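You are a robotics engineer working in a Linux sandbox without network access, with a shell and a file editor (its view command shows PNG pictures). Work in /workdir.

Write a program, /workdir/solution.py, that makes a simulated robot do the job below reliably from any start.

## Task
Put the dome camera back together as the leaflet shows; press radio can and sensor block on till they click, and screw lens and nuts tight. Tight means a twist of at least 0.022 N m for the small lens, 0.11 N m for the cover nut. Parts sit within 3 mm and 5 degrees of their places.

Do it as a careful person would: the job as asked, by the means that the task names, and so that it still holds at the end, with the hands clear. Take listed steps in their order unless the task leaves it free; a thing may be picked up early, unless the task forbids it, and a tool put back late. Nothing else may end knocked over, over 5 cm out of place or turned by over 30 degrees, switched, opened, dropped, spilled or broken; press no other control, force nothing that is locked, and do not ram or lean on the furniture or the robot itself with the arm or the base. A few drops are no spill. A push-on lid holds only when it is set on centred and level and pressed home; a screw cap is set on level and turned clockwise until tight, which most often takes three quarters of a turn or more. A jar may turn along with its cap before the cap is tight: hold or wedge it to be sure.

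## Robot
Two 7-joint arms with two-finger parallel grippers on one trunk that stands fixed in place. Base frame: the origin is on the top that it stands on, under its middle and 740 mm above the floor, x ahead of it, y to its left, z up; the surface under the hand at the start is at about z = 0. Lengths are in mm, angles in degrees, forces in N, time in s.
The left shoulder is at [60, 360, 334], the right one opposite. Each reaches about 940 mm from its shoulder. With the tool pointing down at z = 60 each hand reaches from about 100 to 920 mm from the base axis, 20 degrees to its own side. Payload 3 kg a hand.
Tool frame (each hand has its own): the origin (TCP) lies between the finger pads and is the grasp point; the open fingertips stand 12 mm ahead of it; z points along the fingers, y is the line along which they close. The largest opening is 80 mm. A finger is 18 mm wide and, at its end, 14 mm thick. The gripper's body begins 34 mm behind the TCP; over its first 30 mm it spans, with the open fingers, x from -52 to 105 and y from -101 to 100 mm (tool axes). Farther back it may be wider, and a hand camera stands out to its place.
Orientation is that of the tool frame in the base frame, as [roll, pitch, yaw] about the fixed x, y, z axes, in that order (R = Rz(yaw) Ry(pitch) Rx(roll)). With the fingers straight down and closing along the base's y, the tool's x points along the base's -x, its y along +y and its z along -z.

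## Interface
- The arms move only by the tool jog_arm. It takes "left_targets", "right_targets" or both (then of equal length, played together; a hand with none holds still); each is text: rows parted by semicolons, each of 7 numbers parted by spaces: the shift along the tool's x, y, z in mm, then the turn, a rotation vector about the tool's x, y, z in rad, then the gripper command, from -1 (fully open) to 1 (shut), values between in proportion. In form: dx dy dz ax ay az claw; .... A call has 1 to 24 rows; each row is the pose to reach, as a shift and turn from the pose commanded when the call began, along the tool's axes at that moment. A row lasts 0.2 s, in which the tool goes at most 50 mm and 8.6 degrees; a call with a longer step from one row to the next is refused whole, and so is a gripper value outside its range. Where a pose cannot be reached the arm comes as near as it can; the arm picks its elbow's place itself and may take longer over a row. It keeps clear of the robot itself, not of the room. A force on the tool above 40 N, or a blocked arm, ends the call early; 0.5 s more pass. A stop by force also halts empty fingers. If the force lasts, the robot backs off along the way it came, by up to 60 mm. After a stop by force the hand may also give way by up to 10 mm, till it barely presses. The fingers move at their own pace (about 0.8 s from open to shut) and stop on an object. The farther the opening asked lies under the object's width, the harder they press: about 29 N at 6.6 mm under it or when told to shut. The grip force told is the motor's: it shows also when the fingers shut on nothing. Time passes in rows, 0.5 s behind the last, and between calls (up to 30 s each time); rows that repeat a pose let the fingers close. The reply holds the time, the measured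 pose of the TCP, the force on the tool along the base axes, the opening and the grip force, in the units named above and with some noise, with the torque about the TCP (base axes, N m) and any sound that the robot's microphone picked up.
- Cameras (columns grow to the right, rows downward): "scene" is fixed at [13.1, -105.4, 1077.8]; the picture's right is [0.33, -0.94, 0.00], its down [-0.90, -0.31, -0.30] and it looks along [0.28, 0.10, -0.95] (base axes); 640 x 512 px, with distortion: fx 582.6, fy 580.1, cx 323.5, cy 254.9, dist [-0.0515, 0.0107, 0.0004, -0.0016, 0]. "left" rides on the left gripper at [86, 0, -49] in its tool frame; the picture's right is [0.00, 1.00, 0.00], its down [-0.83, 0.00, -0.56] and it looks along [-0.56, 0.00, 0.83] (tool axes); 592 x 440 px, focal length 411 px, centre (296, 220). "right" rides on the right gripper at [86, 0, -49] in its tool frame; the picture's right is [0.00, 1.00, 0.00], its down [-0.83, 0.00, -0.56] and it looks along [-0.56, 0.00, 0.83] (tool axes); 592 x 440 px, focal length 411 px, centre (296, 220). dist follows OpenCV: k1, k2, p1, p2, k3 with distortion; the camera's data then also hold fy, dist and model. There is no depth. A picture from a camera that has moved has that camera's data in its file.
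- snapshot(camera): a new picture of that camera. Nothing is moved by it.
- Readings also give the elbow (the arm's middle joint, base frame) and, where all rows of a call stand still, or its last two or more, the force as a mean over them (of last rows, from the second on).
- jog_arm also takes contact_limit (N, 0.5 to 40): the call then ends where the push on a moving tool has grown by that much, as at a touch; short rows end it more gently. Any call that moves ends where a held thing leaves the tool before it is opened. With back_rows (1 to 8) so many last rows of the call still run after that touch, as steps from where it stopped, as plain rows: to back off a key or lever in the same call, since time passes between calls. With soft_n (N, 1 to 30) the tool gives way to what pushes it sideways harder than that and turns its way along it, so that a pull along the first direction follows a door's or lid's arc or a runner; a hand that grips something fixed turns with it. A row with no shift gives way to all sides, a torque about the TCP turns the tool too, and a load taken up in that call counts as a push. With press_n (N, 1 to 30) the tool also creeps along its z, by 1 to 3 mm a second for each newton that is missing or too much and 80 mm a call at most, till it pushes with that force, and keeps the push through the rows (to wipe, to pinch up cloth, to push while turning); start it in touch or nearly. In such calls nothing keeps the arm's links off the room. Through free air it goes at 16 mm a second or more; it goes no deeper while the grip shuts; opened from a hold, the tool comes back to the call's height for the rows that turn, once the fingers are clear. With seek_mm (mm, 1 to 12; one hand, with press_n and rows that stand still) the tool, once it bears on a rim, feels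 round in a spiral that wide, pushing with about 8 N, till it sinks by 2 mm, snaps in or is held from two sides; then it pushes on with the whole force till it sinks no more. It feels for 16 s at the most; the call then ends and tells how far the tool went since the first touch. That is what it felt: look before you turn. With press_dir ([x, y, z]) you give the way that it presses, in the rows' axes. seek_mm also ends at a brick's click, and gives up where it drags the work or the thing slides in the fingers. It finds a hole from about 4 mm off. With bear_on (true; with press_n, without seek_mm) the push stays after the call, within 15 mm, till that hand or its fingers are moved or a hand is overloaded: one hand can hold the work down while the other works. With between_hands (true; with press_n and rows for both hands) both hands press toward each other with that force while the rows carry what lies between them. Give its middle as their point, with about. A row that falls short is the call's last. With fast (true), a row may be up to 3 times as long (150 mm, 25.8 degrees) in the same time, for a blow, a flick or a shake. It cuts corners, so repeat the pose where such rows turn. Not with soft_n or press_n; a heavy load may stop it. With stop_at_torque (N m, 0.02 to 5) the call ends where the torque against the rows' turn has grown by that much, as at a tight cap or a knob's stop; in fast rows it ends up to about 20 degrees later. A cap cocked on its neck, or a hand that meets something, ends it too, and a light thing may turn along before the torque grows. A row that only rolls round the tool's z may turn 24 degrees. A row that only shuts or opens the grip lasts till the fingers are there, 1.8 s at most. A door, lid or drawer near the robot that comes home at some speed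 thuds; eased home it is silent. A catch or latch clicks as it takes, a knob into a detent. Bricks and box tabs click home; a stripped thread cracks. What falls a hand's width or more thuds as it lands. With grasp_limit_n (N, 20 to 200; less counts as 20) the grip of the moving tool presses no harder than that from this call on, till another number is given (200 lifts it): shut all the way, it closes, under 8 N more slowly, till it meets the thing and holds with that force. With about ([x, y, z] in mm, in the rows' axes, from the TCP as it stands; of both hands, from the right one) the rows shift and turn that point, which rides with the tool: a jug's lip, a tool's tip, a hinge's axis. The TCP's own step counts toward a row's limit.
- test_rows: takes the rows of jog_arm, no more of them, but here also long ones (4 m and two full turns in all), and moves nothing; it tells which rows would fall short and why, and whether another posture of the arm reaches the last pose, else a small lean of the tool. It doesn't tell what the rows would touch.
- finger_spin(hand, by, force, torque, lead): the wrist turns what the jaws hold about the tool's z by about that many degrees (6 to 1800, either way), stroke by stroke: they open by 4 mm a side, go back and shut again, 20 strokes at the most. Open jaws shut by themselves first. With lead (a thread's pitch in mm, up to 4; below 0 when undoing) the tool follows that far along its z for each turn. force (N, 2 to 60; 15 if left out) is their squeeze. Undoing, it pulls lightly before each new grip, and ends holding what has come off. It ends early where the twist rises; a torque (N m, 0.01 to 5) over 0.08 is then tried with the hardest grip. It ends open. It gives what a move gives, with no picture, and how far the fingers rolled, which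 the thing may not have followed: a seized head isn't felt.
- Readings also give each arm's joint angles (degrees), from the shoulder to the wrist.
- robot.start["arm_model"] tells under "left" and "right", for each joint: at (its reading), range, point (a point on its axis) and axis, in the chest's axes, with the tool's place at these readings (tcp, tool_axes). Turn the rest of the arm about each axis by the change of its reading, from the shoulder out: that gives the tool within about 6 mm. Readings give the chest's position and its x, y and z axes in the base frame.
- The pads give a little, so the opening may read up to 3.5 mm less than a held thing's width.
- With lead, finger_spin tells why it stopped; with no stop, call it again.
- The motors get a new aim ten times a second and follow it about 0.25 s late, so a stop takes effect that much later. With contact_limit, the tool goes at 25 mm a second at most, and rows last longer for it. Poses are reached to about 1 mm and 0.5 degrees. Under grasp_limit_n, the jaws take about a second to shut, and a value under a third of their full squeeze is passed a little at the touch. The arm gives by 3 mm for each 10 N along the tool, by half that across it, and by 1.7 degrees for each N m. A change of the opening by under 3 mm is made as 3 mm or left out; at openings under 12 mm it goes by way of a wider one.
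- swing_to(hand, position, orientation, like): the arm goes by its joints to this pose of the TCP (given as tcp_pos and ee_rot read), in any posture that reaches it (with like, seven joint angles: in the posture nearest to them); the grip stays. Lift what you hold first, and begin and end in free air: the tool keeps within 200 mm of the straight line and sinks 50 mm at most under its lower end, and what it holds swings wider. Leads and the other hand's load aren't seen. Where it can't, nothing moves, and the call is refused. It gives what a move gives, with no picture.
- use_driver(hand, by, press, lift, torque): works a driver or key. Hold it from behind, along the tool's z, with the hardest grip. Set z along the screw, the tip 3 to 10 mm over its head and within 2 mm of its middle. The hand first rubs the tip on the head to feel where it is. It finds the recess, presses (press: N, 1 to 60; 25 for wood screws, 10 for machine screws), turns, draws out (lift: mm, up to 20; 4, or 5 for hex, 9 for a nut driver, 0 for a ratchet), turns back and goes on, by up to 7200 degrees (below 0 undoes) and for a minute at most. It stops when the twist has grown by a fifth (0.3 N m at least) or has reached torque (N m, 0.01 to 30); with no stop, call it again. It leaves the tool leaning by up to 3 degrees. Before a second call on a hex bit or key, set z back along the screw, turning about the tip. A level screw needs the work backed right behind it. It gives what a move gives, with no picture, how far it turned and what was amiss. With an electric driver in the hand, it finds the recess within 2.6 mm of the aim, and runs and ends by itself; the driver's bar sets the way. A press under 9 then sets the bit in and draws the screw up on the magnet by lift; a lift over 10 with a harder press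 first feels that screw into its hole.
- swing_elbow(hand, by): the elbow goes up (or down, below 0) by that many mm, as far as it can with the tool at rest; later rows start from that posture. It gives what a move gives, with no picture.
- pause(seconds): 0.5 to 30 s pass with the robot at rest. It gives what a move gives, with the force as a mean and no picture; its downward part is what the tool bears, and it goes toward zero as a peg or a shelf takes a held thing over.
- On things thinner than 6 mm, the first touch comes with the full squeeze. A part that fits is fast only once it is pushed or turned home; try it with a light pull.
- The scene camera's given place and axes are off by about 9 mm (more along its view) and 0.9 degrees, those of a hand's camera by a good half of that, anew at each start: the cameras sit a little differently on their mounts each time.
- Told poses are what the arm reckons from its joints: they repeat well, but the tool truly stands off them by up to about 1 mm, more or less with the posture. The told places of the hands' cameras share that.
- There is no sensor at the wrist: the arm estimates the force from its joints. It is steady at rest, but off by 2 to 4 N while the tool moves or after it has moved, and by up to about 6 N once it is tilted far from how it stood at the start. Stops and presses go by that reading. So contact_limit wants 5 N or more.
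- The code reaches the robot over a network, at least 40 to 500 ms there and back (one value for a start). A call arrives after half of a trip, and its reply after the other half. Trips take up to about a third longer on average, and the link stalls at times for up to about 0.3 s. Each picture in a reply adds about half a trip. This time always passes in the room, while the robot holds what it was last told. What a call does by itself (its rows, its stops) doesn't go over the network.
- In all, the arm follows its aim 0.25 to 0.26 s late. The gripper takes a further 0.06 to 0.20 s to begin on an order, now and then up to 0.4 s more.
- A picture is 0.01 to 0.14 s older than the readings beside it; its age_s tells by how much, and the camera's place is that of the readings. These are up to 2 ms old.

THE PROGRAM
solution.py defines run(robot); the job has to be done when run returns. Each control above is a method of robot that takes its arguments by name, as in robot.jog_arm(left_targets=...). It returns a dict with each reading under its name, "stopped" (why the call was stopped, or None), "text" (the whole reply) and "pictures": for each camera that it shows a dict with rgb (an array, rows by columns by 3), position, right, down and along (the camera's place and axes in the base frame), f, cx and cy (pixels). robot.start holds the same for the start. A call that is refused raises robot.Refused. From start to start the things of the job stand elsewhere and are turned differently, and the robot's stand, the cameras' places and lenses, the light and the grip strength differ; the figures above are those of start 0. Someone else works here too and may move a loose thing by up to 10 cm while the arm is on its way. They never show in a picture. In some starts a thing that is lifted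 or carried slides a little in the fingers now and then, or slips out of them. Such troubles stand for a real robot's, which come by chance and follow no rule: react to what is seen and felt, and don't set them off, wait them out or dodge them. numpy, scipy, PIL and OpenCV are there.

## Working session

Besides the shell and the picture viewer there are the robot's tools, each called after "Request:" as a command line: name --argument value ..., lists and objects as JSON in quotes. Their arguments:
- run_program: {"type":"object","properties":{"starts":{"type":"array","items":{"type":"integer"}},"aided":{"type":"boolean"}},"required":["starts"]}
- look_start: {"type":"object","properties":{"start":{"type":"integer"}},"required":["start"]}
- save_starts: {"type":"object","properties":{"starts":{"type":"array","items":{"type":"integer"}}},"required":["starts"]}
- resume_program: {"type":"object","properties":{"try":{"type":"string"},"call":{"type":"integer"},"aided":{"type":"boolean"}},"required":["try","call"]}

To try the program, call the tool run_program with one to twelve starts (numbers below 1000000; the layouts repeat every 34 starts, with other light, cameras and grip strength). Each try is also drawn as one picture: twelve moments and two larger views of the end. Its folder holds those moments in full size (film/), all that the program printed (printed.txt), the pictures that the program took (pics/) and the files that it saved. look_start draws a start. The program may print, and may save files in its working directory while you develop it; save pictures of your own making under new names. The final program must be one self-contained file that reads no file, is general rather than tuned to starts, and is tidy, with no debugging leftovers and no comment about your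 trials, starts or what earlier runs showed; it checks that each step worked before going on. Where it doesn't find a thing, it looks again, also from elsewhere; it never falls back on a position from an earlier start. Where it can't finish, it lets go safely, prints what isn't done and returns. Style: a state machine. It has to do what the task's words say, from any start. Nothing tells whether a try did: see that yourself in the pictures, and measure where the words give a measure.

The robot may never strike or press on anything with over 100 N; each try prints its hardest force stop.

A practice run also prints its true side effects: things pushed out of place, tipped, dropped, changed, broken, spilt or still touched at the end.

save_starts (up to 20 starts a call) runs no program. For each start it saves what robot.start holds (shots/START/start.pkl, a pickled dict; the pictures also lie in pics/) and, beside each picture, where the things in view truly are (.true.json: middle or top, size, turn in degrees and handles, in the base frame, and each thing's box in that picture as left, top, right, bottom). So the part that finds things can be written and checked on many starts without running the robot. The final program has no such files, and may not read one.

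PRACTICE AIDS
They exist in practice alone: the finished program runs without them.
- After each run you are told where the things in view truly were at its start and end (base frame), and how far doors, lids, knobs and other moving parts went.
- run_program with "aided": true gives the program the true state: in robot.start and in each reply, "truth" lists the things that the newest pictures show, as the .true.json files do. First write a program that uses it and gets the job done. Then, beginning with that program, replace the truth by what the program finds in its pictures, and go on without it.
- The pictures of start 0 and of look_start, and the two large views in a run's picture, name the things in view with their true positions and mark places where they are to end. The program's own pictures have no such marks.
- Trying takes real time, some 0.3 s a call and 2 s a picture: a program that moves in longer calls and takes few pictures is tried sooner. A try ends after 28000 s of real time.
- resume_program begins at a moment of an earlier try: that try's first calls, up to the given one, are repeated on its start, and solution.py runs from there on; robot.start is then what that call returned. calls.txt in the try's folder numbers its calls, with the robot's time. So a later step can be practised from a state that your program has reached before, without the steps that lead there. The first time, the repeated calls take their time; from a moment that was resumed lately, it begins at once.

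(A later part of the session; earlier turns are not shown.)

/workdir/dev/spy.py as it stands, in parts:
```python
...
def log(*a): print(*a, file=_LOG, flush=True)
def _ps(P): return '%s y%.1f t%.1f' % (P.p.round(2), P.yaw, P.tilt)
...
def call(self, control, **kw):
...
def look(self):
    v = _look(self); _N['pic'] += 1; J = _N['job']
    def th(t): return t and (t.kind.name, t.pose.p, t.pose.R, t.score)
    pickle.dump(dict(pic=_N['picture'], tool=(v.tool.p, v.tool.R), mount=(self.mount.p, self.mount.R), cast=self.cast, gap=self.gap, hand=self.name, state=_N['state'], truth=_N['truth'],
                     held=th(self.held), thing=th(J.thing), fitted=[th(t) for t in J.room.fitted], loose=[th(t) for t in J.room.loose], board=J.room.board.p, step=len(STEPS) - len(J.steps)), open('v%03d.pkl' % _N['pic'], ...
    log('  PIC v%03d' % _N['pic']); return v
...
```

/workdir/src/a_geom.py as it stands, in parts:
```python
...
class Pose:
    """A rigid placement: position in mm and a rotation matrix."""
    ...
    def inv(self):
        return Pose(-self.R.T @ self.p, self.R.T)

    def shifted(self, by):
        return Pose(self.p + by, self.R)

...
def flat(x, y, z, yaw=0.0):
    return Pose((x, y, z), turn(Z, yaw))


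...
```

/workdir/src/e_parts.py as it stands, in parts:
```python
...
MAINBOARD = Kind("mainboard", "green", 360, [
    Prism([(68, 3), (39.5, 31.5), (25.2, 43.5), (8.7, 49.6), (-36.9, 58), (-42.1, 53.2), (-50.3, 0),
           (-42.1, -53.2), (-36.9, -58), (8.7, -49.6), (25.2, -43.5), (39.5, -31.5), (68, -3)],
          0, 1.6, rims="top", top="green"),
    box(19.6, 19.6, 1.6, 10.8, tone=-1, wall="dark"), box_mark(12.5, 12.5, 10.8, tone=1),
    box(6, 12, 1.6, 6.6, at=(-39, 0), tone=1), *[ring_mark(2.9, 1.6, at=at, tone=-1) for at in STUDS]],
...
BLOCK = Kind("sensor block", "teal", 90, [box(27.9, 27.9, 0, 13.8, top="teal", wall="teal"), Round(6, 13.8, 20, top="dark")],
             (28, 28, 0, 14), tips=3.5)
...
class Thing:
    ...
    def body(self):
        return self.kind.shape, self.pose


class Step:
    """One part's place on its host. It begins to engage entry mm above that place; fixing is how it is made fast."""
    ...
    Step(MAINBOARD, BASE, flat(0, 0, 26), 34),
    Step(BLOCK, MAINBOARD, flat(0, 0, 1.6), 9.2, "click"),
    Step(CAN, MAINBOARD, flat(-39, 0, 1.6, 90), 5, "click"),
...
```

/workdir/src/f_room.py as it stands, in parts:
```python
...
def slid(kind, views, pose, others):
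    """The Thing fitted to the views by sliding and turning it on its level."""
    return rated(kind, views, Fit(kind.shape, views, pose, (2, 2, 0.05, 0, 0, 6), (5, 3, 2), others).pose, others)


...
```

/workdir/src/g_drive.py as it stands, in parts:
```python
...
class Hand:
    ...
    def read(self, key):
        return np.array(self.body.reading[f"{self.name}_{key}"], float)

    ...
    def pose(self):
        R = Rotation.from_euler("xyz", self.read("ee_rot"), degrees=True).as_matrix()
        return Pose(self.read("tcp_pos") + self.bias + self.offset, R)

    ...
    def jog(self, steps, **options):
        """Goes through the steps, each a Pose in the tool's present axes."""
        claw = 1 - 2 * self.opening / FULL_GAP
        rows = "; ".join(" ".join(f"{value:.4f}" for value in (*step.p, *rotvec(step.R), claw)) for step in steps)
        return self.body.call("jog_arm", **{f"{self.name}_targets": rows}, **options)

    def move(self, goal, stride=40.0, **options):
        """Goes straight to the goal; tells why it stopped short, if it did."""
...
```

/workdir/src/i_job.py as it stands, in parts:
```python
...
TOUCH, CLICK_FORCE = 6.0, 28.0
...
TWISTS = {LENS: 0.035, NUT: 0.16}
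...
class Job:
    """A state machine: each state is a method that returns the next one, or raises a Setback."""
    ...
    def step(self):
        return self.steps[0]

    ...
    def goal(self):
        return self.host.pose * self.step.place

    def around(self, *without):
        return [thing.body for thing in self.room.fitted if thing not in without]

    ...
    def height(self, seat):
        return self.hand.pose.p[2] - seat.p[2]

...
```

```bash
cd /workdir; cat dev/spy.py dev/build.py dev/lg.sh dev/vis.py dev/mont.py dev/t8.py; ls; ls runs 2>/dev/null | tail -20
```

```text
# ======== development only
import pickle, time, traceback, base64, zlib
np.set_printoptions(precision=2, suppress=True, linewidth=200)
_LOG = open('log.txt', 'w'); _N = {'call': 0, 'pic': 0, 'state': '', 't0': time.time()}
def log(*a): print(*a, file=_LOG, flush=True)
def _ps(P): return '%s y%.1f t%.1f' % (P.p.round(2), P.yaw, P.tilt)
_call = Body.call
def call(self, control, **kw):
    try: r = _call(self, control, **kw)
    except Setback as e:
        log('  !!', control, str(e)[:300]); raise
    _N['call'] += 1; L = self.reading
    h = kw.get('hand') or ('left' if 'left_targets' in kw else 'right' if 'right_targets' in kw else _N.get('h', 'left')); _N['h'] = h
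    opt = {k: v for k, v in kw.items() if k not in ('hand', 'position', 'like', 'orientation', 'left_targets', 'right_targets')}
    extra = {k: v for k, v in L.items() if v and not k.startswith(('left_', 'right_', 'chest', 'text', 'pictures', 'truth', 'clock', 'left joints', 'right joints', 'stops so', 'hardest'))}
    H = self.hands[h == 'right']
    log('  #%d %.1f %s %s %s p%s r%s F%s T%s g%s/%s %s' % (_N['call'], L['clock'], control[:5], h[0], opt or '', H.pose.p.round(1), L[h + '_ee_rot'], L[h + '_wrist_force'], L[h + '_torque'], L[h + '_finger_gap'], L[h + '_gripper_force'], extra or ''))
    if control == 'finger_spin' or 'seek_mm' in kw: log('     TEXT', ' | '.join(l for l in L['text'].split('\n') if not l.startswith(('left_', 'right_', 'chest', 'clock')))[:600])
    return r
Body.call = call
def picture(self, camera):
    r = self.robot.snapshot(camera=camera); _N['call'] += 1; _N['truth'] = r.get('truth'); _N['picture'] = r['pictures'][camera]
    return r['pictures'][camera]
Body.picture = picture
_look = Hand.look
def look(self):
    v = _look(self); _N['pic'] += 1; J = _N['job']
    def th(t): return t and (t.kind.name, t.pose.p, t.pose.R, t.score)
    pickle.dump(dict(pic=_N['picture'], tool=(v.tool.p, v.tool.R), mount=(self.mount.p, self.mount.R), cast=self.cast, gap=self.gap, hand=self.name, state=_N['state'], truth=_N['truth'],
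                     held=th(self.held), thing=th(J.thing), fitted=[th(t) for t in J.room.fitted], loose=[th(t) for t in J.room.loose], board=J.room.board.p, step=len(STEPS) - len(J.steps)), open('v%03d.pkl' % _N['pic'], 'wb'))
    log('  PIC v%03d' % _N['pic']); return v
Hand.look = look
def _wrap(owner, name, show):
    f = getattr(owner, name) if not isinstance(owner, dict) else owner[name]
    def g(*a, **k):
        r = f(*a, **k); show(r, *a, **k); return r
    g.__name__ = name
    setattr(owner, name, g) if not isinstance(owner, dict) else owner.__setitem__(name, g)
_wrap(globals(), 'calibrated', lambda r, *a: log('  cal', r[0].p, np.degrees(rotvec(r[0].R @ GIVEN_MOUNT.R.T)), _ps(r[1]), round(r[2], 2)))
_wrap(globals(), 'find_base', lambda r, *a: log('  base', r[0], r[1] and r[1].p))
_wrap(globals(), 'identify', lambda r, k, v, *a: log('  identify', k.name, len(v), _ps(r.pose), round(r.score, 2)))
_wrap(Job, 'recognised', lambda r, s, t: log('  recognised', r, t.kind.name, _ps(t.pose), round(t.score, 2)))
_wrap(Job, 'scan', lambda r, s, *a, **k: log('  loose', [(t.kind.name.split()[0][:3] + t.kind.name.split()[-1][:3], *t.middle[:2].round().astype(int).tolist(), round(t.pose.tilt), round(t.score, 2)) for t in s.room.loose]))
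_wrap(Grasps, 'plan', lambda r, *a: log('  plan', r and (r.hand.name, r.direct, round(r.width, 1), round(r.pick.cost), r.pick.pose.p, r.pick.pose.R[:, 2], round(r.put.cost), r.put.pose.p, r.put.pose.R[:, 2])))
_fit = Fit.__init__
def fit(self, shape, views, guess, spread, *a, **k):
    _fit(self, shape, views, guess, spread, *a, **k)
    if _N['state'] in ('align', 'verify', 'sight'):
        A = k.get('axes', np.eye(3))
        log('   fit', next((K.name for K in (BASE, *KINDS) if K.shape is shape), '?'), 'd', A.T @ (self.pose.p - guess.p), np.degrees(A.T @ rotvec(self.pose.R @ guess.R.T)), _ps(self.pose), 'sup %.2f n%d' % (self.support, self.count))
Fit.__init__ = fit
def _pack(J):
    def th(t): return t and (t.kind.name, t.pose.p, t.pose.R, t.score)
    return dict(n=len(J.steps), board=J.room.board.p, fitted=[th(t) for t in J.room.fitted], loose=[th(t) for t in J.room.loose],
                hands=[(h.mount.p, h.mount.R, h.cast, h.offset, h.bias, h.opening) for h in J.body.hands], model=_N['model'], call=_N['call'])
def _unpack(J, d):
    K = {k.name: k for k in (BASE, *KINDS)}
    def th(t): return Thing(K[t[0]], Pose(t[1], t[2]), t[3])
    J.steps = J.steps[len(J.steps) - d['n']:]; J.room.board = Pose(d['board']); J.room.fitted = [th(t) for t in d['fitted']]; J.room.loose = [th(t) for t in d['loose']]; J.uncalibrated = []
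    for h, (p, R, h.cast, h.offset, h.bias, h.opening) in zip(J.body.hands, d['hands']): h.mount = Pose(p, R); h.biases = [h.bias] * 5
    _N['call'] = d['call']
def run(robot):
    d = RESUME and pickle.loads(zlib.decompress(base64.b64decode(RESUME)))
    if d: robot.start['arm_model'] = d['model']
    _N['model'] = robot.start['arm_model']; J = _N['job'] = Job(robot)
    if d: _unpack(J, d)
    state = J.choose if d else J.wake; first = True
    if 'patch' in globals(): patch(J)
    while state:
        name = _N['state'] = state.__name__; log('%s [%s] real %.0f' % (name.upper(), J.steps[0].kind.name if J.steps else '', time.time() - _N['t0']))
        if name == 'choose':
            if not any(h.held for h in J.body.hands): pickle.dump(_pack(J), open('state%02d.pkl' % (len(STEPS) - len(J.steps)), 'wb')) if first or _N.get('n') != len(J.steps) else None
            first = False; _N['n'] = len(J.steps)
            if len(STEPS) - len(J.steps) >= UNTIL: break
        try: state = state()
        except Setback as e:
            print('Setback in', name, J.steps[0].kind.name if J.steps else '', ':', str(e)[:150]); log('  SETBACK', e); J.setbacks += 1
            state = J.recover if J.setbacks < SETBACKS and name != 'finish' else J.finish if name != 'finish' else None
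        except Exception:
            print(traceback.format_exc()[-900:]); log(traceback.format_exc()); break
    print('done %d, calls %d, pics %d, clock %.0f, real %.0f' % (len(STEPS) - len(J.steps), _N['call'], _N['pic'], J.body.reading['clock'], time.time() - _N['t0']))
import sys,glob,base64,zlib,argparse,pickle
ap=argparse.ArgumentParser(); ap.add_argument('--final',action='store_true'); ap.add_argument('--resume'); ap.add_argument('--until',type=int,default=99); ap.add_argument('--setbacks',default='MOST_SETBACKS'); ap.add_argument('--patch')
a=ap.parse_args(); s=''.join(open(f).read() for f in sorted(glob.glob('/workdir/src/[a-z]_*.py')))
if not a.final:
    s=s.replace('''        print(f"Fitted: {kind.name}")\n''','')
    r=None
    if a.resume: b=open(a.resume,'rb').read(); r=base64.b64encode(zlib.compress(b)).decode(); print('resume at call',pickle.loads(b)['call'])
    s+=open('/workdir/dev/spy.py').read()+f'\nRESUME={r!r}\nUNTIL={a.until}\nSETBACKS={a.setbacks}\n'+(open(a.patch).read() if a.patch else '')
compile(s,'solution.py','exec'); open('/workdir/solution.py','w').write(s)
#!/bin/bash
# lg.sh dir from-regex to-regex
awk -v a="$2" -v b="$3" '$0~a{f=1} f&&b!=""&&$0~b{print;exit} f' /workdir/runs/$1/log.txt | sed -E "s/'stopped': ['\"](stopped in row [0-9]+)? ?(\([a-z ]*\))?:? ?(.{0,45})[^}]*(, 'heard'[^}]*)\}/STOP \3 \4}/; s/'stopped': ['\"](stopped in row [0-9]+)? ?(\([a-z ]*\))?:? ?(.{0,45})[^}]*/STOP \3/; s/\{'seconds': 0.5\}//; s/array//g; s/'contact_limit'/cl/" | grep -v "pause" | if [ -z "$FULL" ]; then sed -E "s/ r\[[^]]*\]//; s/ T\[[^]]*\]//"; else cat; fi | cut -c1-${W:-210}
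import pickle,sys,glob,time
for f in sorted(glob.glob('/workdir/src/[a-i]_*.py')): exec(open(f).read())
sys.path.insert(0,'/workdir/dev')
from mont import mont
np.set_printoptions(precision=2,suppress=True,linewidth=170)
def campose(p): return Pose(p['position'],Rotation.from_matrix(np.c_[p['right'],p['down'],p['along']]).as_matrix())
_a=math.atan2(0.5624,0.8269)
NOM=Pose((86,0,-49),np.c_[Y,(-math.cos(_a),0,-math.sin(_a)),(-math.sin(_a),0,math.cos(_a))])
def load(f,mount=None,hand=None):
    d=pickle.load(open(f,'rb')); tool=campose(d['pic'])*NOM.inv()
    h=d.get('hand',hand)
    v=View(d['pic'],tool,mount or NOM,d.get(f'{h}_finger_gap',d.get('last',{}).get(f'{h}_finger_gap',80))); v.d=d; v.hand=h; return v
def draw(v,items,sc=3,crop=None,others=()):
    im=cv2.resize(np.clip(v.image[:,:,::-1]*min(2.5,max(1,110/v.image.mean())),0,255).astype(np.uint8),None,fx=sc,fy=sc,interpolation=cv2.INTER_CUBIC)
    allp=[]
    for shape,pose in items:
        rows=v.outline(shape,pose,others); uv=v.project(pose(rows[:,:3])); allp.append(uv)
        for u in uv: cv2.circle(im,tuple(np.round(((u+0.5)*sc-0.5)*8).astype(int)),8,(0,0,255),-1,cv2.LINE_AA,3)
    if crop:
        uv=np.vstack(allp) if allp and len(np.vstack(allp)) else np.array([[296,220]]); c=((uv.min(0)+uv.max(0))/2*sc).astype(int); h=crop//2
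        im=cv2.copyMakeBorder(im,h,h,h,h,0)[c[1]:c[1]+crop,c[0]:c[0]+crop]
    return im
def geofit(make,par,free,views,poses,reaches=(4,3,2,2,1.5),extra=None):
    """offline: fit the shape's dimensions and a 6-dof pose for each view"""
    par=dict(par); poses=list(poses)
    for reach in reaches:
        Js=[];O=[];W=[]; n=len(free)
        for k,v in enumerate(views):
            eye=poses[k].inv()(v.camera.p); step=3*norm(eye)/v.f
            def rows(p): return np.vstack([r for pc in make(**p) for r in pc.edges(eye,step)])
            r0=rows(par); ok=v.shows(poses[k](r0[:,:3]))&~hidden_by(make(**par),r0[:,:3],eye)
            ic=v.camera.inv()*poses[k]; s,al,ac=v.edge_frames(r0[ok],ic); o,c=v.match(s,al,ac,r0[ok,6],reach)
            J=np.zeros((ok.sum(),n+6*len(views)+6))
            for i,name in enumerate(free):
                r1=rows({**par,name:par[name]+1e-5})
                if len(r1)==len(r0): J[:,i]=dot(v.pixels(ic(r1[ok,:3]))-s,ac)/1e-5
            for i in range(6):
                J[:,n+6*k+i]=J[:,-6+i]=dot(v.project(poses[k].nudged(1e-5*np.eye(6)[i])(r0[ok,:3]))-s,ac)/1e-5
            Js.append(J);O.append(o);W.append(edge_weight(c))
        J=np.vstack(Js);o=np.concatenate(O);w=np.concatenate(W)
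        pr=np.diag(1/np.r_[np.full(n,1.5),np.tile([.15,.15,.15,.0005,.0005,.0005],len(views)),extra if extra is not None else [3,3,1e-4,1e-6,1e-6,.05]]**2); st=np.zeros(J.shape[1])
        for sc in (reach,reach/2,reach/3,reach/4):
            t=w/(1+((o-J@st)/sc)**2)**2; st=np.linalg.solve((J.T*t)@J+pr,(J.T*t)@o)
        for i,name in enumerate(free): par[name]+=st[i]
        poses=[p.nudged(st[n+6*k:n+6*k+6]+st[-6:]) for k,p in enumerate(poses)]
    print('support',np.mean(w*(np.abs(o-J@st)<1)).round(2),{k:round(float(x),2) for k,x in par.items()})
    return par,poses
import sys,pickle,numpy as np,cv2
def load(p):
    if p.endswith('.pkl'): return pickle.load(open(p,'rb'))['pic']['rgb'][:,:,::-1].copy()
    return cv2.imread(p)
def mont(ims,cols,scale=1.,out='/workdir/pics/m.png',labels=None):
    ims=[cv2.resize(i,None,fx=scale,fy=scale,interpolation=cv2.INTER_CUBIC if scale>1 else cv2.INTER_AREA) for i in ims]
    h=max(i.shape[0] for i in ims); w=max(i.shape[1] for i in ims)
    rows=(len(ims)+cols-1)//cols
    W=np.zeros((rows*h,cols*w,3),np.uint8)
    for k,i in enumerate(ims):
        W[(k//cols)*h:(k//cols)*h+i.shape[0],(k%cols)*w:(k%cols)*w+i.shape[1]]=i
        if labels: cv2.putText(W,str(labels[k]),((k%cols)*w+3,(k//cols)*h+14),0,0.45,(0,255,255),1,cv2.LINE_AA)
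    cv2.imwrite(out,W)
if __name__=='__main__':
    cols=int(sys.argv[1]); sc=float(sys.argv[2]); fs=sys.argv[3:]
    mont([load(f) for f in fs],cols,sc,labels=[f.split('/')[-1] for f in fs])
from vis import *
import json,os
from t7 import NM
class FakeRobot:
    Refused=Exception
    def __init__(s,st): s.start=st
def layout(s):
    st=pickle.load(open(f'../shots/{s}/start.pkl','rb')); T={}
    for f in glob.glob(f'../shots/{s}/**/*.true.json',recursive=True):
        d=json.load(open(f)); d=d if isinstance(d,list) else d.get('things',d)
        for t in d: T[t['name'],tuple(t['centre'])]=t
    return st,list(T.values())
def thing_of(t,board):
    K=NM[t['name']]; yaw=t['yaw']+{POWER:180,COVER:90,DESICCANT:90}.get(K,0)
    if K is MAINBOARD: yaw=-90
    c=np.array(t['centre']); R=turn(Z,yaw)
    if t['tilt']:
        l=board.inv()(c); out=-X if l[0]<-80 and abs(l[1])<390 else (Y*np.sign(l[1]) if abs(l[1])>380 else X)
        R=turn(np.cross(Z,out),t['tilt'])@R
    th=Thing(K,K.resting(R,c,t['foot_top_z'][0]+(3 if K is POWER and t['tilt'] else 0)))
    if t['tilt']>80: th=Thing(K,K.resting(R,c,0 if c[2]<K.height/2+6 and board.inv()(c)[0]<-110 else 8))
    if K is MAINBOARD: th.pose=th.pose.shifted(vec(0,9,0))
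    return th
def world(s):
    st,T=layout(s); body=Body(FakeRobot(st)); room=Room()
    c=[t for t in T if t['name']=='camera mainboard'][0]['centre']; room.board=flat(c[0]-39,c[1]-255,8)
    room.fitted=[Thing(BASE,room.board)]; room.loose=[thing_of(t,room.board) for t in T if t['name'] in NM]
    return body,room
if __name__=='__main__':
  for s in map(int,sys.argv[1:]):
    try: body,room=world(s)
    except IndexError: print(s,'no mainboard'); continue
    G=Grasps(Pilot(body,room)); o=''; t0=time.time()
    for step in STEPS:
        host=[t for t in room.fitted if t.kind is step.host][0]; goal=host.pose*step.place
        th=[t for t in room.loose if t.kind is step.kind]
        if th:
            p=G.plan(th[0],goal,body.hands)
            if not p: o+=f' [{step.kind.name} NONE {th[0].middle.round()} t{th[0].pose.tilt:.0f}]'
            elif p.direct: o+=' '+p.hand.name[0]
            else: o+=f' ({step.kind.name[:5]} {p.hand.name[0]} t{th[0].pose.tilt:.0f} c{p.pick.cost:.0f})'
            room.loose.remove(th[0])
        else: o+=' -'
        room.fitted.append(Thing(step.kind,goal))
    print(s,round(time.time()-t0),o,flush=True)
dev
pics
runs
shots
solution.py
src
start0
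summ.py
005_start0
006_start0
007_start0
008_start0
008_start11
008_start17
008_start2
008_start23
008_start24
008_start25
008_start5
009_start0
009_start17
009_start23
009_start5
010_start23
011_start1
011_start14
011_start22
011_start4
```

```bash
cd /workdir; FULL=1 W=260 dev/lg.sh 011_start1 "^PICK .sensor" ""; ls runs/011_start1 runs/011_start1/pics | head -60; ls pics
```

```text
PICK [sensor block] real 720
  #328 519.4 jog_a l  p[472.   63.4  92.4] r[179.8, -0.2, -153.2] F[-0.8, 1.5, 0.6] T[-0.14, -0.23, 0.09] g79.8/0.1 
  #329 520.6 jog_a l  p[471.5  64.6  49.5] r[-179.8, 0.0, -153.7] F[-0.8, 1.4, 2.6] T[-0.18, -0.18, 0.01] g38.2/0.1 
  #330 522.0 jog_a l {cl: 6.0} p[471.4  63.3  29.3] r[179.9, 0.4, -153.7] F[-0.3, 1.5, 2.3] T[-0.2, -0.14, 0.04] g38.2/0.0 
  #331 523.0 jog_a l {cl: 6.0} p[471.8  64.7  23.4] r[179.7, -0.3, -153.1] F[-1.1, 0.3, 1.5] T[-0.04, -0.26, 0.06] g38.2/0.1 
  #333 525.1 jog_a l  p[472.   64.8  23.7] r[179.8, -0.3, -153.1] F[-1.0, 0.2, 2.0] T[-0.05, -0.24, 0.05] g27.4/30.5 
  #334 526.3 jog_a l  p[471.9  64.7  33.6] r[179.7, -0.3, -153.1] F[-0.6, 0.9, -0.6] T[-0.09, -0.14, -0.06] g27.4/31.2 
  #335 527.5 jog_a l  p[472.2  64.6  98. ] r[179.7, -0.3, -153.1] F[-0.4, 1.5, -0.4] T[-0.08, -0.02, -0.04] g27.4/30.9 
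CARRY [sensor block] real 734
  #336 529.1 swing l  p[ 300.7 -153.7   98. ] r[-180.0, -0.2, 179.5] F[-0.1, 1.1, 0.5] T[-0.13, 0.05, 0.06] g27.4/30.2 
ALIGN [sensor block] real 738
  #337 530.1 jog_a l  p[ 300.  -154.4   69.1] r[-179.8, 0.2, 179.6] F[-1.4, 0.3, 1.0] T[-0.01, -0.29, -0.02] g27.4/30.9 
  PIC v059
   fit sensor block d [ 0.    0.02 -0.06] [-0.    0.    0.15] [ 299.7  -153.96   53.76] y-0.7 t0.2 sup 0.87 n123
   fit mainboard d [ 0.08  0.44 -0.03] [0.   0.   0.23] [ 299.93 -153.81   34.11] y-0.3 t0.0 sup 0.66 n321
  #340 532.3 jog_a l  p[ 300.2 -154.    65.7] r[-179.9, 0.2, 179.6] F[-0.7, 0.1, 1.3] T[-0.06, -0.13, 0.1] g27.4/31.4 
  #342 534.2 jog_a l  p[ 300.8 -154.6   62.4] r[179.5, 0.0, -179.9] F[-0.7, 0.8, 0.9] T[-0.1, -0.18, 0.06] g27.4/31.0 
INSERT [sensor block] real 747
  #344 536.7 jog_a l {cl: 6.0} p[ 300.9 -153.7   55.7] r[179.9, -0.2, -179.9] F[-1.1, 0.7, 3.6] T[-0.08, -0.34, 0.15] g27.4/30.8 {STOP the force on the tool changed by as much as w}
CLICK [sensor block] real 751
  #345 539.3 jog_a l {'press_n': 28.0} p[ 301.  -154.7   54.3] r[180.0, -0.2, -180.0] F[-4.5, 7.5, 28.0] T[0.03, -0.18, 0.08] g27.4/31.1 {'heard': 'snap'}
  #346 540.9 jog_a l {'press_n': 3} p[ 300.5 -154.2   54.3] r[179.9, -0.2, -180.0] F[1.3, 0.5, 2.5] T[-0.2, -0.28, -0.02] g27.4/30.7 
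  SETBACK the sensor block did not click home
RECOVER [sensor block] real 768
FINISH [sensor block] real 768
runs/011_start1:
calls.txt
film
film.png
log.txt
pics
printed.txt
solution.py
state00.pkl
state01.pkl
state02.pkl
state03.pkl
state04.pkl
state05.pkl
state06.pkl
state07.pkl
v001.pkl
v002.pkl
v003.pkl
v004.pkl
v005.pkl
v006.pkl
v007.pkl
v008.pkl
v009.pkl
v010.pkl
v011.pkl
v012.pkl
v013.pkl
v014.pkl
v015.pkl
v016.pkl
v017.pkl
v018.pkl
v019.pkl
v020.pkl
v021.pkl
v022.pkl
v023.pkl
v024.pkl
v025.pkl
v026.pkl
v027.pkl
v028.pkl
v029.pkl
v030.pkl
v031.pkl
v032.pkl
v033.pkl
v034.pkl
v035.pkl
v036.pkl
v037.pkl
v038.pkl
v039.pkl
v040.pkl
v041.pkl
v042.pkl
v043.pkl
v044.pkl
a.png
m.png
r0a.png
r0b.png
r1a.png
r1b.png
r2a.png
r2b.png
```

```bash
cd /workdir; python3 - <<'E'
import re
p='src/e_parts.py'; s=open(p).read()
s=s.replace('Step(BLOCK, MAINBOARD, flat(0, 0, 1.6), 9.2, "click")','Step(BLOCK, MAINBOARD, flat(0, 0, 4.7), 6.1, "click")')
open(p,'w').write(s)
E
cat > dev/p1.py <<'E'

def patch(J):
    global SEATED
    SEATED = 99
    def insert(self):
        hand, seat = self.hand, self.seat()
        hand.move(seat.shifted(-8 * Z), stride=3, contact_limit=TOUCH)
        self.body.call("pause", seconds=0.5)
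        log('  TOUCH height', self.height(seat))
        if self.step.fixing:
            return self.click if self.step.fixing == "click" else self.screw
        if self.height(seat) > 0.7 * self.step.entry:
            hand.jog([Pose()] * 2, press_n=8, seek_mm=3)
            hand.move(Pose((*hand.pose.p[:2], seat.p[2] - 8), seat.R), stride=3, contact_limit=TOUCH)
            log('  TOUCH2 height', self.height(seat))
        return self.release
    def screw(self):
        hand, seat = self.hand, self.seat()
        hand.look()
        for i in range(4):
            self.body.call("finger_spin", hand=hand.name, by=360, force=20, torque=TWISTS[self.step.kind], lead=1.0)
            log('  SPIN height', self.height(seat))
            if 'no stop' not in self.body.reading['text'] and i: break
        hand.look()
        hand.opening = hand.gap
        return self.release
    def verify(self):
        view, kind = self.hand.look(), self.step.kind
        rel = self.goal.inv() * self.thing.pose
        log('  REL', _ps(rel), [ (t['name'], t['centre'], t['yaw'], t['tilt'], t.get('foot_top_z')) for t in (_N['truth'] or []) if kind.name.split()[-1] in t['name']])
        place = self.goal * flat(0, 0, rel.p[2] if not self.step.fixing == 'screw' else 0, rel.yaw)
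        thing = slid(kind, [view], place, self.around())
        self.room.fitted.append(thing)
        self.steps.pop(0)
        self.setbacks, self.thing = 0, None
        return self.choose
    Job.insert, Job.screw, Job.verify = insert, screw, verify
E
cd dev; python3 build.py --resume ../runs/011_start1/state07.pkl --patch p1.py --until 10 --setbacks 3
```

```text
resume at call 321
```

Request:
resume_program --try "011_start1" --call 321 --aided true

```text
start 1: the program ran to its end; ended at 724 s after 103 calls; force stops 0; side effects: none; picture: runs/012_start1/film.png
truly, at the start (base frame, mm): power board middle [281.0, -15.0, 15.0], turned -42.0 degrees; desiccant block middle [195.0, 84.0, 14.0], turned -162.0 degrees; small loudspeaker middle [444.0, -151.0, 14.0], turned -47.0 degrees; brass spacer middle [183.0, -147.0, 10.0], turned -170.0 degrees; brass spacer middle [154.0, 71.0, 10.0], turned -160.0 degrees; brass spacer middle [291.0, 213.0, 18.0], turned 43.0 degrees; camera mainboard middle [339.0, 100.0, 20.0], turned -90.0 degrees; infrared ring middle [245.0, -290.0, 18.0], turned -90.0 degrees; lens hood middle [310.0, -399.0, 13.0], turned -122.0 degrees; black liner middle [385.0, -300.0, 20.0], turned -90.0 degrees; clear bubble middle [466.0, -291.0, 27.0], turned -100.0 degrees; dome cover middle [462.0, -500.0, 30.0], turned 119.0 degrees; radio can middle [367.0, -27.0, 14.0], turned -124.0 degrees; sensor block middle [471.0, 63.0, 19.0], turned -63.0 degrees; small lens middle [337.0, 211.0, 17.0], turned -22.0 degrees; cover nut middle [149.0, -246.0, 7.0], turned -133.0 degrees
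truly, at the end (base frame, mm): desiccant block middle [313.0, -191.0, 20.0], turned 90.0 degrees; brass spacer middle [361.0, -155.0, 24.0], turned -127.0 degrees; brass spacer middle [265.0, -205.0, 24.0], turned 103.0 degrees; camera mainboard middle [308.0, -155.0, 39.0], turned -90.0 degrees; infrared ring middle [245.0, -290.0, 18.0], turned -90.0 degrees; lens hood middle [310.0, -399.0, 13.0], turned -122.0 degrees; black liner middle [385.0, -300.0, 20.0], turned -90.0 degrees; clear bubble middle [466.0, -291.0, 27.0], turned -100.0 degrees; dome cover middle [462.0, -500.0, 30.0], turned 119.0 degrees; radio can middle [260.0, -155.0, 42.0], turned -90.0 degrees; sensor block middle [299.0, -155.0, 49.0], turned -90.0 degrees; small lens middle [299.0, -155.0, 62.0], turned -45.0 degrees; cover nut middle [149.0, -246.0, 7.0], turned -133.0 degrees; cover nut middle [299.0, -554.0, 15.0], turned -113.0 degrees; cover nut middle [275.0, -462.0, 15.0], turned 146.0 degrees; dome base middle [299.0, -155.0, 38.0], turned -90.0 degrees
done 10, calls 424, pics 15, clock 724, real 890
```

```bash
cd /workdir; FULL=1 W=330 dev/lg.sh 012_start1 "^ALIGN .sensor" "" | grep -v "^  #.* swing" 
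```

```text
ALIGN [sensor block] real 515
  #337 531.4 jog_a l  p[ 299.7 -154.3   69.2] r[-179.9, 0.0, 179.7] F[-1.0, 1.2, 1.1] T[-0.05, -0.24, 0.06] g27.4/31.0 
  PIC v003
   fit sensor block d [ 0.    0.04 -0.22] [ 0.    0.   -0.07] [ 299.64 -154.19   54.19] y-0.3 t0.1 sup 0.91 n118
   fit mainboard d [ 0.13  0.2  -0.04] [0.   0.   0.23] [ 299.98 -154.05   34.1 ] y-0.3 t0.0 sup 0.65 n324
  #340 534.2 jog_a l  p[ 299.4 -154.6   64.7] r[-179.9, 0.0, 179.7] F[0.3, 1.4, 1.2] T[-0.21, -0.11, 0.04] g27.4/31.1 
  #342 536.2 jog_a l  p[ 299.8 -154.6   62.5] r[-179.9, 0.0, 179.7] F[0.5, 1.1, 2.6] T[-0.22, -0.12, 0.12] g27.4/31.0 
INSERT [sensor block] real 526
  #344 538.8 jog_a l {cl: 6.0} p[ 300.2 -154.4   55. ] r[-179.9, 0.0, 179.7] F[-0.7, 0.8, 3.3] T[-0.02, -0.19, 0.05] g27.4/31.1 {STOP the force on the tool changed by as much as w}
  TOUCH height 1.3335066263178206
CLICK [sensor block] real 533
  #346 542.7 jog_a l {'press_n': 28.0} p[ 300.7 -154.8   53.9] r[-179.8, 0.1, 179.7] F[-3.4, 10.2, 27.6] T[0.18, -0.07, 0.07] g27.4/31.1 {'heard': 'snap'}
  #347 544.3 jog_a l {'press_n': 3} p[ 300.2 -154.2   53.9] r[-179.9, 0.1, 179.7] F[-0.5, 0.7, 2.3] T[0.06, -0.19, 0.02] g27.4/31.2 
RELEASE [sensor block] real 546
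  #348 545.3 jog_a l  p[ 300.2 -154.2   53.8] r[-179.9, 0.1, 179.7] F[-0.8, 0.6, 1.8] T[0.07, -0.14, 0.04] g34.2/0.0 
  #349 546.5 jog_a l  p[ 299.9 -153.7   65.8] r[-179.9, 0.1, 179.7] F[-0.3, 0.5, -0.9] T[-0.03, -0.11, -0.19] g34.2/0.0 
  #350 547.3 jog_a l  p[ 300.1 -153.4   92.5] r[-179.9, 0.1, 179.7] F[-1.1, 1.6, 0.1] T[-0.18, -0.24, 0.01] g34.2/0.1 
  #351 548.7 jog_a l  p[ 300.1 -153.5   92.3] r[180.0, 0.1, 179.7] F[-1.1, 1.7, 0.0] T[-0.18, -0.23, 0.0] g80.0/0.1 
VERIFY [sensor block] real 551
  PIC v004
  REL [ 0.16 -0.11  0.23] y0.0 t0.1 [('desiccant block', [314.0, -191.0, 20.0], 90.0, 0, [14.0, 26.0]), ('sensor block', [299.0, -155.0, 49.0], -90.0, 0, [39.0, 60.0])]
   fit sensor block d [-0.2  -0.29 -0.01] [0.   0.   0.02] [ 299.78 -154.34   39.03] y-0.2 t0.0 sup 0.92 n169
CHOOSE [radio can] real 553
INSPECT [radio can] real 553
  PIC v005
  identify radio can 1 [369.   -28.29   9.57] y55.8 t13.4 1.23
  PIC v006
  identify radio can 2 [367.4  -26.21   8.01] y55.7 t0.0 0.92
  recognised True radio can [367.4  -26.21   8.01] y55.7 t0.0 0.92
  plan ('left', True, 18, 15, ([367.4 , -26.21,  23.51]), ([ 0.,  0., -1.]), 7, ([ 260.98, -153.86,   51.2 ]), ([ 0.,  0., -1.]))
APPROACH [radio can] real 564
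  PIC v007
  recognised True radio can [367.66 -26.85   8.  ] y56.3 t0.0 1.12
  plan ('left', True, 18, 6, ([367.66, -26.85,  23.5 ]), ([ 0.,  0., -1.]), 12, ([ 260.98, -153.86,   51.2 ]), ([ 0.,  0., -1.]))
PICK [radio can] real 569
  #363 564.7 jog_a l  p[368.3 -26.7  92.6] r[-179.9, 0.0, 146.3] F[-0.6, 1.9, 0.6] T[-0.2, -0.08, -0.06] g80.0/0.1 
  #364 565.9 jog_a l  p[367.9 -26.6  49.4] r[180.0, -0.1, 146.3] F[-0.2, 2.5, 2.3] T[-0.26, -0.14, 0.03] g28.2/0.0 
  #365 567.3 jog_a l {cl: 6.0} p[367.6 -26.7  29.4] r[180.0, -0.1, 146.3] F[-1.1, 1.6, 1.5] T[-0.26, -0.23, 0.16] g28.2/0.0 
  #366 568.3 jog_a l {cl: 6.0} p[368.2 -27.5  23.6] r[-179.9, 0.0, 146.3] F[-0.8, 1.9, 2.6] T[-0.2, -0.17, -0.01] g28.2/0.0 
  #368 570.6 jog_a l  p[367.8 -27.4  23.6] r[-180.0, 0.4, 146.3] F[-0.7, 1.3, 2.2] T[-0.14, -0.15, 0.02] g17.6/31.3 
  #369 571.8 jog_a l  p[367.8 -26.9  33.9] r[-180.0, 0.4, 146.3] F[-0.1, 1.6, -0.8] T[-0.19, -0.09, -0.05] g17.6/30.9 
  #370 573.0 jog_a l  p[367.5 -26.7  96.8] r[179.6, 0.1, 146.2] F[-0.9, 1.7, -0.4] T[-0.12, -0.24, -0.01] g17.6/31.0 
CARRY [radio can] real 579
ALIGN [radio can] real 582
  #372 576.0 jog_a l  p[ 261.4 -153.5   64.8] r[-179.9, 0.0, 180.0] F[-1.6, 2.7, 2.0] T[-0.28, -0.19, 0.01] g17.6/30.9 
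  PIC v008
   fit radio can d [-0.    0.23  0.3 ] [ 0.    0.   -0.03] [ 260.7  -153.39   48.84] y89.9 t0.1 sup 0.77 n69
   fit mainboard d [ 0.16 -0.16 -0.01] [ 0.    0.   -0.07] [ 300.14 -154.21   34.09] y-0.3 t0.0 sup 0.70 n194
  #375 578.1 jog_a l  p[ 261.6 -153.9   61.3] r[-179.9, 0.0, 180.0] F[-1.9, 3.1, 1.1] T[-0.35, -0.19, 0.1] g17.6/31.1 
  #377 580.0 jog_a l  p[ 261.5 -154.1   59. ] r[179.6, 0.3, 179.5] F[-0.8, 3.0, 1.4] T[-0.29, -0.03, 0.05] g17.6/30.9 
INSERT [radio can] real 593
  #379 582.5 jog_a l {cl: 6.0} p[ 261.  -154.9   53.4] r[180.0, 0.0, 179.4] F[0.2, 2.5, 1.8] T[-0.2, -0.01, 0.09] g17.6/31.5 {STOP the force on the tool changed by as much as w}
  TOUCH height 1.8166888846944218
CLICK [radio can] real 601
  #381 586.2 jog_a l {'press_n': 28.0} p[ 261.5 -154.7   52.1] r[-179.9, 0.1, 179.5] F[-4.0, 12.8, 26.1] T[-0.08, -0.01, 0.12] g17.6/31.4 {'heard': 'snap'}
  #382 587.8 jog_a l {'press_n': 3} p[ 261.6 -154.6   52.2] r[180.0, 0.1, 179.5] F[-0.4, 3.4, 4.5] T[-0.21, -0.05, 0.12] g17.6/31.4 
RELEASE [radio can] real 614
  #383 588.8 jog_a l  p[ 261.9 -154.5   51.1] r[179.8, -0.4, 179.5] F[-0.3, 1.5, 1.4] T[-0.21, -0.09, 0.17] g24.6/0.1 
  #384 590.0 jog_a l  p[ 261.8 -154.5   62.9] r[179.8, -0.4, 179.5] F[-0.5, 2.3, -0.2] T[-0.24, -0.05, -0.11] g24.6/0.0 
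  #385 590.8 jog_a l  p[ 261.1 -154.4   92.6] r[179.8, -0.3, 179.5] F[-1.2, 0.6, -0.6] T[-0.06, -0.23, -0.02] g24.6/0.1 
  #386 592.2 jog_a l  p[ 261.2 -154.6   92.6] r[179.8, -0.4, 179.4] F[-1.1, 0.5, -0.3] T[-0.06, -0.22, -0.01] g80.0/0.2 
VERIFY [radio can] real 619
  PIC v009
  REL [-0.37 -0.    0.62] y-0.1 t0.1 [('desiccant block', [314.0, -191.0, 20.0], 90.0, 0, [14.0, 26.0]), ('radio can', [261.0, -155.0, 42.0], -90.0, 0, [36.0, 49.0])]
   fit radio can d [ 0.23 -0.76  0.  ] [0.   0.   0.26] [ 261.37 -154.73   36.31] y89.8 t0.0 sup 0.86 n68
CHOOSE [small lens] real 621
INSPECT [small lens] real 621
  PIC v010
  identify small lens 1 [337.54 211.87   8.  ] y24.0 t0.0 1.02
  recognised True small lens [337.54 211.87   8.  ] y24.0 t0.0 1.02
  plan ('left', True, 18, 77, ([337.54, 211.87,  25.  ]), ([ 0.,  0., -1.]), 5, ([ 299.78, -154.34,   69.83]), ([ 0.,  0., -1.]))
APPROACH [small lens] real 627
  PIC v011
  recognised True small lens [337.6  211.37   8.02] y24.0 t0.0 0.98
  plan ('left', True, 18, 79, ([337.6 , 211.37,  25.02]), ([ 0.,  0., -1.]), 10, ([ 299.78, -154.34,   69.83]), ([ 0.,  0., -1.]))
PICK [small lens] real 633
  #396 606.2 jog_a l  p[337.6 211.   50.4] r[-179.9, 0.0, 113.9] F[0.2, 1.5, 2.2] T[-0.22, -0.09, 0.16] g27.5/0.1 
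  #397 607.8 jog_a l {cl: 6.0} p[337.5 211.2  31.6] r[-180.0, 0.0, 113.9] F[-0.2, 1.5, 1.9] T[-0.1, -0.16, 0.16] g27.5/0.1 
  #398 609.0 jog_a l {cl: 6.0} p[338.  211.7  25.2] r[-180.0, 0.0, 113.9] F[-0.2, 0.3, 2.8] T[-0.01, -0.16, 0.11] g27.5/0.0 
  #400 611.1 jog_a l  p[338.  211.7  25.1] r[179.6, -0.3, 113.9] F[-0.4, 0.3, 2.3] T[-0.02, -0.16, 0.1] g17.1/31.6 
  #401 612.4 jog_a l  p[337.9 211.5  34.7] r[179.7, -0.3, 113.9] F[0.7, 0.1, -0.9] T[-0.06, 0.0, -0.02] g17.1/31.2 
  #402 614.3 jog_a l  p[337.6 211.7  99.7] r[179.8, 0.2, 114.0] F[-1.3, 0.7, -0.6] T[-0.15, -0.33, -0.09] g17.1/30.6 
CARRY [small lens] real 645
ALIGN [small lens] real 650
  #404 618.3 jog_a l  p[ 300.5 -154.4   85.6] r[179.9, 0.0, 89.6] F[0.3, 0.3, 0.5] T[-0.06, -0.1, -0.04] g17.1/31.2 
  PIC v012
   fit small lens d [-0.    0.08 -0.51] [-0. -0.  0.] [ 300.05 -154.11   68.71] y-0.4 t0.1 sup 0.76 n107
   fit sensor block d [ 0.2  -0.52  0.  ] [ 0.    0.   -0.09] [ 299.98 -154.85   39.03] y-0.3 t0.0 sup 0.89 n153
  #407 620.4 jog_a l  p[ 299.6 -154.8   80.4] r[179.9, -0.1, 89.6] F[0.1, 0.8, 2.2] T[-0.14, -0.19, 0.15] g17.1/30.2 
  #409 622.4 jog_a l  p[ 299.9 -154.7   78.2] r[179.9, 0.0, 89.6] F[0.2, 0.5, 2.4] T[-0.13, -0.1, 0.09] g17.1/31.1 
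INSERT [small lens] real 659
  #411 625.0 jog_a l {cl: 6.0} p[ 300.  -155.2   71.3] r[179.9, 0.0, 89.6] F[-0.3, 0.4, 1.6] T[-0.08, -0.15, 0.03] g17.1/30.8 {STOP the force on the tool changed by as much as w}
  TOUCH height 1.7928736249038764
SCREW [small lens] real 666
  PIC v013
  #415 688.1 finge l {'by': 360, 'force': 20, 'torque': 0.035, 'lead': 1.0} p[ 299.6 -154.    70.3] r[-179.5, -0.3, 91.0] F[-1.5, 1.3, 0.1] T[-0.13, -0.32, -0.04] g28.3/0.1 {'fingers rolled': 360.0, 'strokes': 10}
     TEXT fingers rolled: 360.0 | strokes: 10
  SPIN height 0.7928736249038764
  #416 716.6 finge l {'by': 360, 'force': 20, 'torque': 0.035, 'lead': 1.0} p[ 299.5 -154.5   69.9] r[179.3, 0.2, -88.4] F[-0.1, 0.2, 0.4] T[-0.03, -0.21, -0.02] g28.3/0.1 {'fingers rolled': 360.0, 'strokes': 5}
     TEXT fingers rolled: 360.0 | strokes: 5
  SPIN height 0.3928736249038707
  PIC v014
RELEASE [small lens] real 885
  #419 719.1 jog_a l  p[ 299.5 -154.5   69.9] r[179.3, 0.2, -88.4] F[-0.1, 0.2, 0.4] T[-0.03, -0.2, -0.02] g35.4/0.0 
  #420 720.3 jog_a l  p[ 299.6 -154.7   81.9] r[179.3, 0.2, -88.3] F[0.6, 1.7, -1.2] T[-0.12, -0.06, 0.01] g35.4/0.0 
  #421 721.2 jog_a l  p[ 299.3 -154.7   92.5] r[179.3, 0.2, -88.4] F[-0.6, 1.1, -0.7] T[-0.01, -0.2, -0.14] g35.4/0.1 
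  #422 722.6 jog_a l  p[ 299.4 -154.7   92.3] r[179.3, 0.2, -88.4] F[-0.6, 1.0, -0.7] T[0.0, -0.21, -0.16] g80.0/0.1 
VERIFY [small lens] real 888
  PIC v015
  REL [-0.78  0.6   0.5 ] y-178.1 t0.7 [('lens hood', [310.0, -399.0, 13.0], -122.0, 0, [8.0, 17.0]), ('small lens', [299.0, -155.0, 62.0], -45.0, 0, [53.0, 71.0])]
   fit small lens d [-0.64  1.99  0.01] [ 0.  0. -0.] [ 299.33 -152.86   52.84] y-178.4 t0.0 sup 0.77 n160
CHOOSE [infrared ring] real 890
```

```bash
cd /workdir; sed -n '410,420p' runs/012_start1/calls.txt | cut -c1-250; cat > solution.py <<'E'
import numpy as np
def show(r, name='small lens'):
    print(r['clock'], r['left_tcp_pos'], r['left_ee_rot'], r['left_wrist_force'], r['left_torque'], r['left_finger_gap'], 'q7', r['left_joint angles'][6], r['stopped'])
    print('   ', ' | '.join(l for l in r['text'].split('\n') if not l.startswith(('left_', 'right_', 'chest', 'clock')))[:400])
def truth(robot, name='small lens'):
    r = robot.snapshot(camera='scene'); r2 = robot.snapshot(camera='left')
    print('   truth', [t for x in (r, r2) for t in x['truth'] if t['name'] == name][:1])
def run(robot):
    truth(robot)
    for i in range(4):
        r = robot.finger_spin(hand='left', by=250, force=20, torque=0.035, lead=0.5); show(r); truth(robot)
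E
```

```text
410 623.5 s pause
411 625.0 s jog_arm
412 626.1 s pause
413 627.3 s pause
414 627.4 s snapshot
415 688.1 s finger_spin
416 716.6 s finger_spin
417 717.7 s pause
418 717.9 s snapshot
419 719.1 s jog_arm
420 720.3 s jog_arm
```

Request:
resume_program --try "012_start1" --call 414 --aided true

```text
start 1: the program ran to its end; ended at 777 s after 14 calls; force stops 0; side effects: none; picture: runs/013_start1/film.png
truly, at the start (base frame, mm): power board middle [281.0, -15.0, 15.0], turned -42.0 degrees; desiccant block middle [195.0, 84.0, 14.0], turned -162.0 degrees; small loudspeaker middle [444.0, -151.0, 14.0], turned -47.0 degrees; brass spacer middle [183.0, -147.0, 10.0], turned -170.0 degrees; brass spacer middle [154.0, 71.0, 10.0], turned -160.0 degrees; brass spacer middle [291.0, 213.0, 18.0], turned 43.0 degrees; camera mainboard middle [339.0, 100.0, 20.0], turned -90.0 degrees; infrared ring middle [245.0, -290.0, 18.0], turned -90.0 degrees; lens hood middle [310.0, -399.0, 13.0], turned -122.0 degrees; black liner middle [385.0, -300.0, 20.0], turned -90.0 degrees; clear bubble middle [466.0, -291.0, 27.0], turned -100.0 degrees; dome cover middle [462.0, -500.0, 30.0], turned 119.0 degrees; radio can middle [367.0, -27.0, 14.0], turned -124.0 degrees; sensor block middle [471.0, 63.0, 19.0], turned -63.0 degrees; small lens middle [337.0, 211.0, 17.0], turned -22.0 degrees; cover nut middle [149.0, -246.0, 7.0], turned -133.0 degrees
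truly, at the end (base frame, mm): power board middle [314.0, -135.0, 24.0], turned -90.0 degrees; brass spacer middle [361.0, -156.0, 24.0], turned -127.0 degrees; brass spacer middle [265.0, -105.0, 24.0], turned -26.0 degrees; camera mainboard middle [309.0, -155.0, 39.0], turned -90.0 degrees; infrared ring middle [245.0, -290.0, 18.0], turned -90.0 degrees; lens hood middle [310.0, -399.0, 13.0], turned -122.0 degrees; black liner middle [385.0, -300.0, 20.0], turned -90.0 degrees; clear bubble middle [466.0, -291.0, 27.0], turned -100.0 degrees; dome cover middle [462.0, -500.0, 30.0], turned 119.0 degrees; radio can middle [261.0, -155.0, 42.0], turned -90.0 degrees; small lens middle [303.0, -151.0, 54.0], turned 34.0 degrees; cover nut middle [149.0, -246.0, 7.0], turned -133.0 degrees; cover nut middle [299.0, -554.0, 15.0], turned -113.0 degrees; cover nut middle [275.0, -462.0, 15.0], turned 146.0 degrees; dome base middle [300.0, -155.0, 38.0], turned -90.0 degrees; green kit board middle [355.0, -155.0, 10.0], turned -90.0 degrees
   truth [{'name': 'small lens', 'centre': [299.0, -155.0, 54.0], 'size': [18.0, 18.0, 18.0], 'yaw': -46.0, 'tilt': 1, 'foot_top_z': [45.0, 63.0]}]
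661.6 [301.1, -154.1, 60.2] [179.9, 0.2, 21.7] [-0.9, 1.6, 1.2] [-0.22, -0.22, 0.1] 28.3 q7 -74.8 None
    fingers rolled: 250.0 | strokes: 6
   truth [{'name': 'small lens', 'centre': [302.0, -153.0, 54.0], 'size': [18.0, 18.0, 18.0], 'yaw': 65.0, 'tilt': 0, 'foot_top_z': [45.0, 63.0]}]
705.9 [300.0, -152.1, 60.1] [179.8, 0.3, 11.9] [-0.7, 2.5, 0.0] [-0.34, -0.26, 0.01] 28.2 q7 -79.1 None
    fingers rolled: 250.0 | strokes: 8
   truth [{'name': 'small lens', 'centre': [298.0, -153.0, 54.0], 'size': [18.0, 18.0, 18.0], 'yaw': 176.0, 'tilt': 0, 'foot_top_z': [45.0, 63.0]}]
741.7 [301.0, -152.9, 59.8] [179.7, -0.1, -56.3] [-2.4, 1.0, 1.1] [-0.05, -0.21, 0.0] 28.2 q7 -139.6 None
    fingers rolled: 250.0 | strokes: 7
   truth [{'name': 'small lens', 'centre': [302.0, -155.0, 54.0], 'size': [18.0, 18.0, 18.0], 'yaw': -75.0, 'tilt': 0, 'foot_top_z': [45.0, 63.0]}]
776.9 [301.7, -152.8, 59.4] [-179.7, 0.2, 54.3] [-1.1, 0.8, 1.4] [-0.11, -0.25, 0.01] 28.3 q7 -41.3 None
    fingers rolled: 250.0 | strokes: 5
   truth [{'name': 'small lens', 'centre': [303.0, -151.0, 54.0], 'size': [18.0, 18.0, 18.0], 'yaw': 34.0, 'tilt': 0, 'foot_top_z': [45.0, 63.0]}]
```

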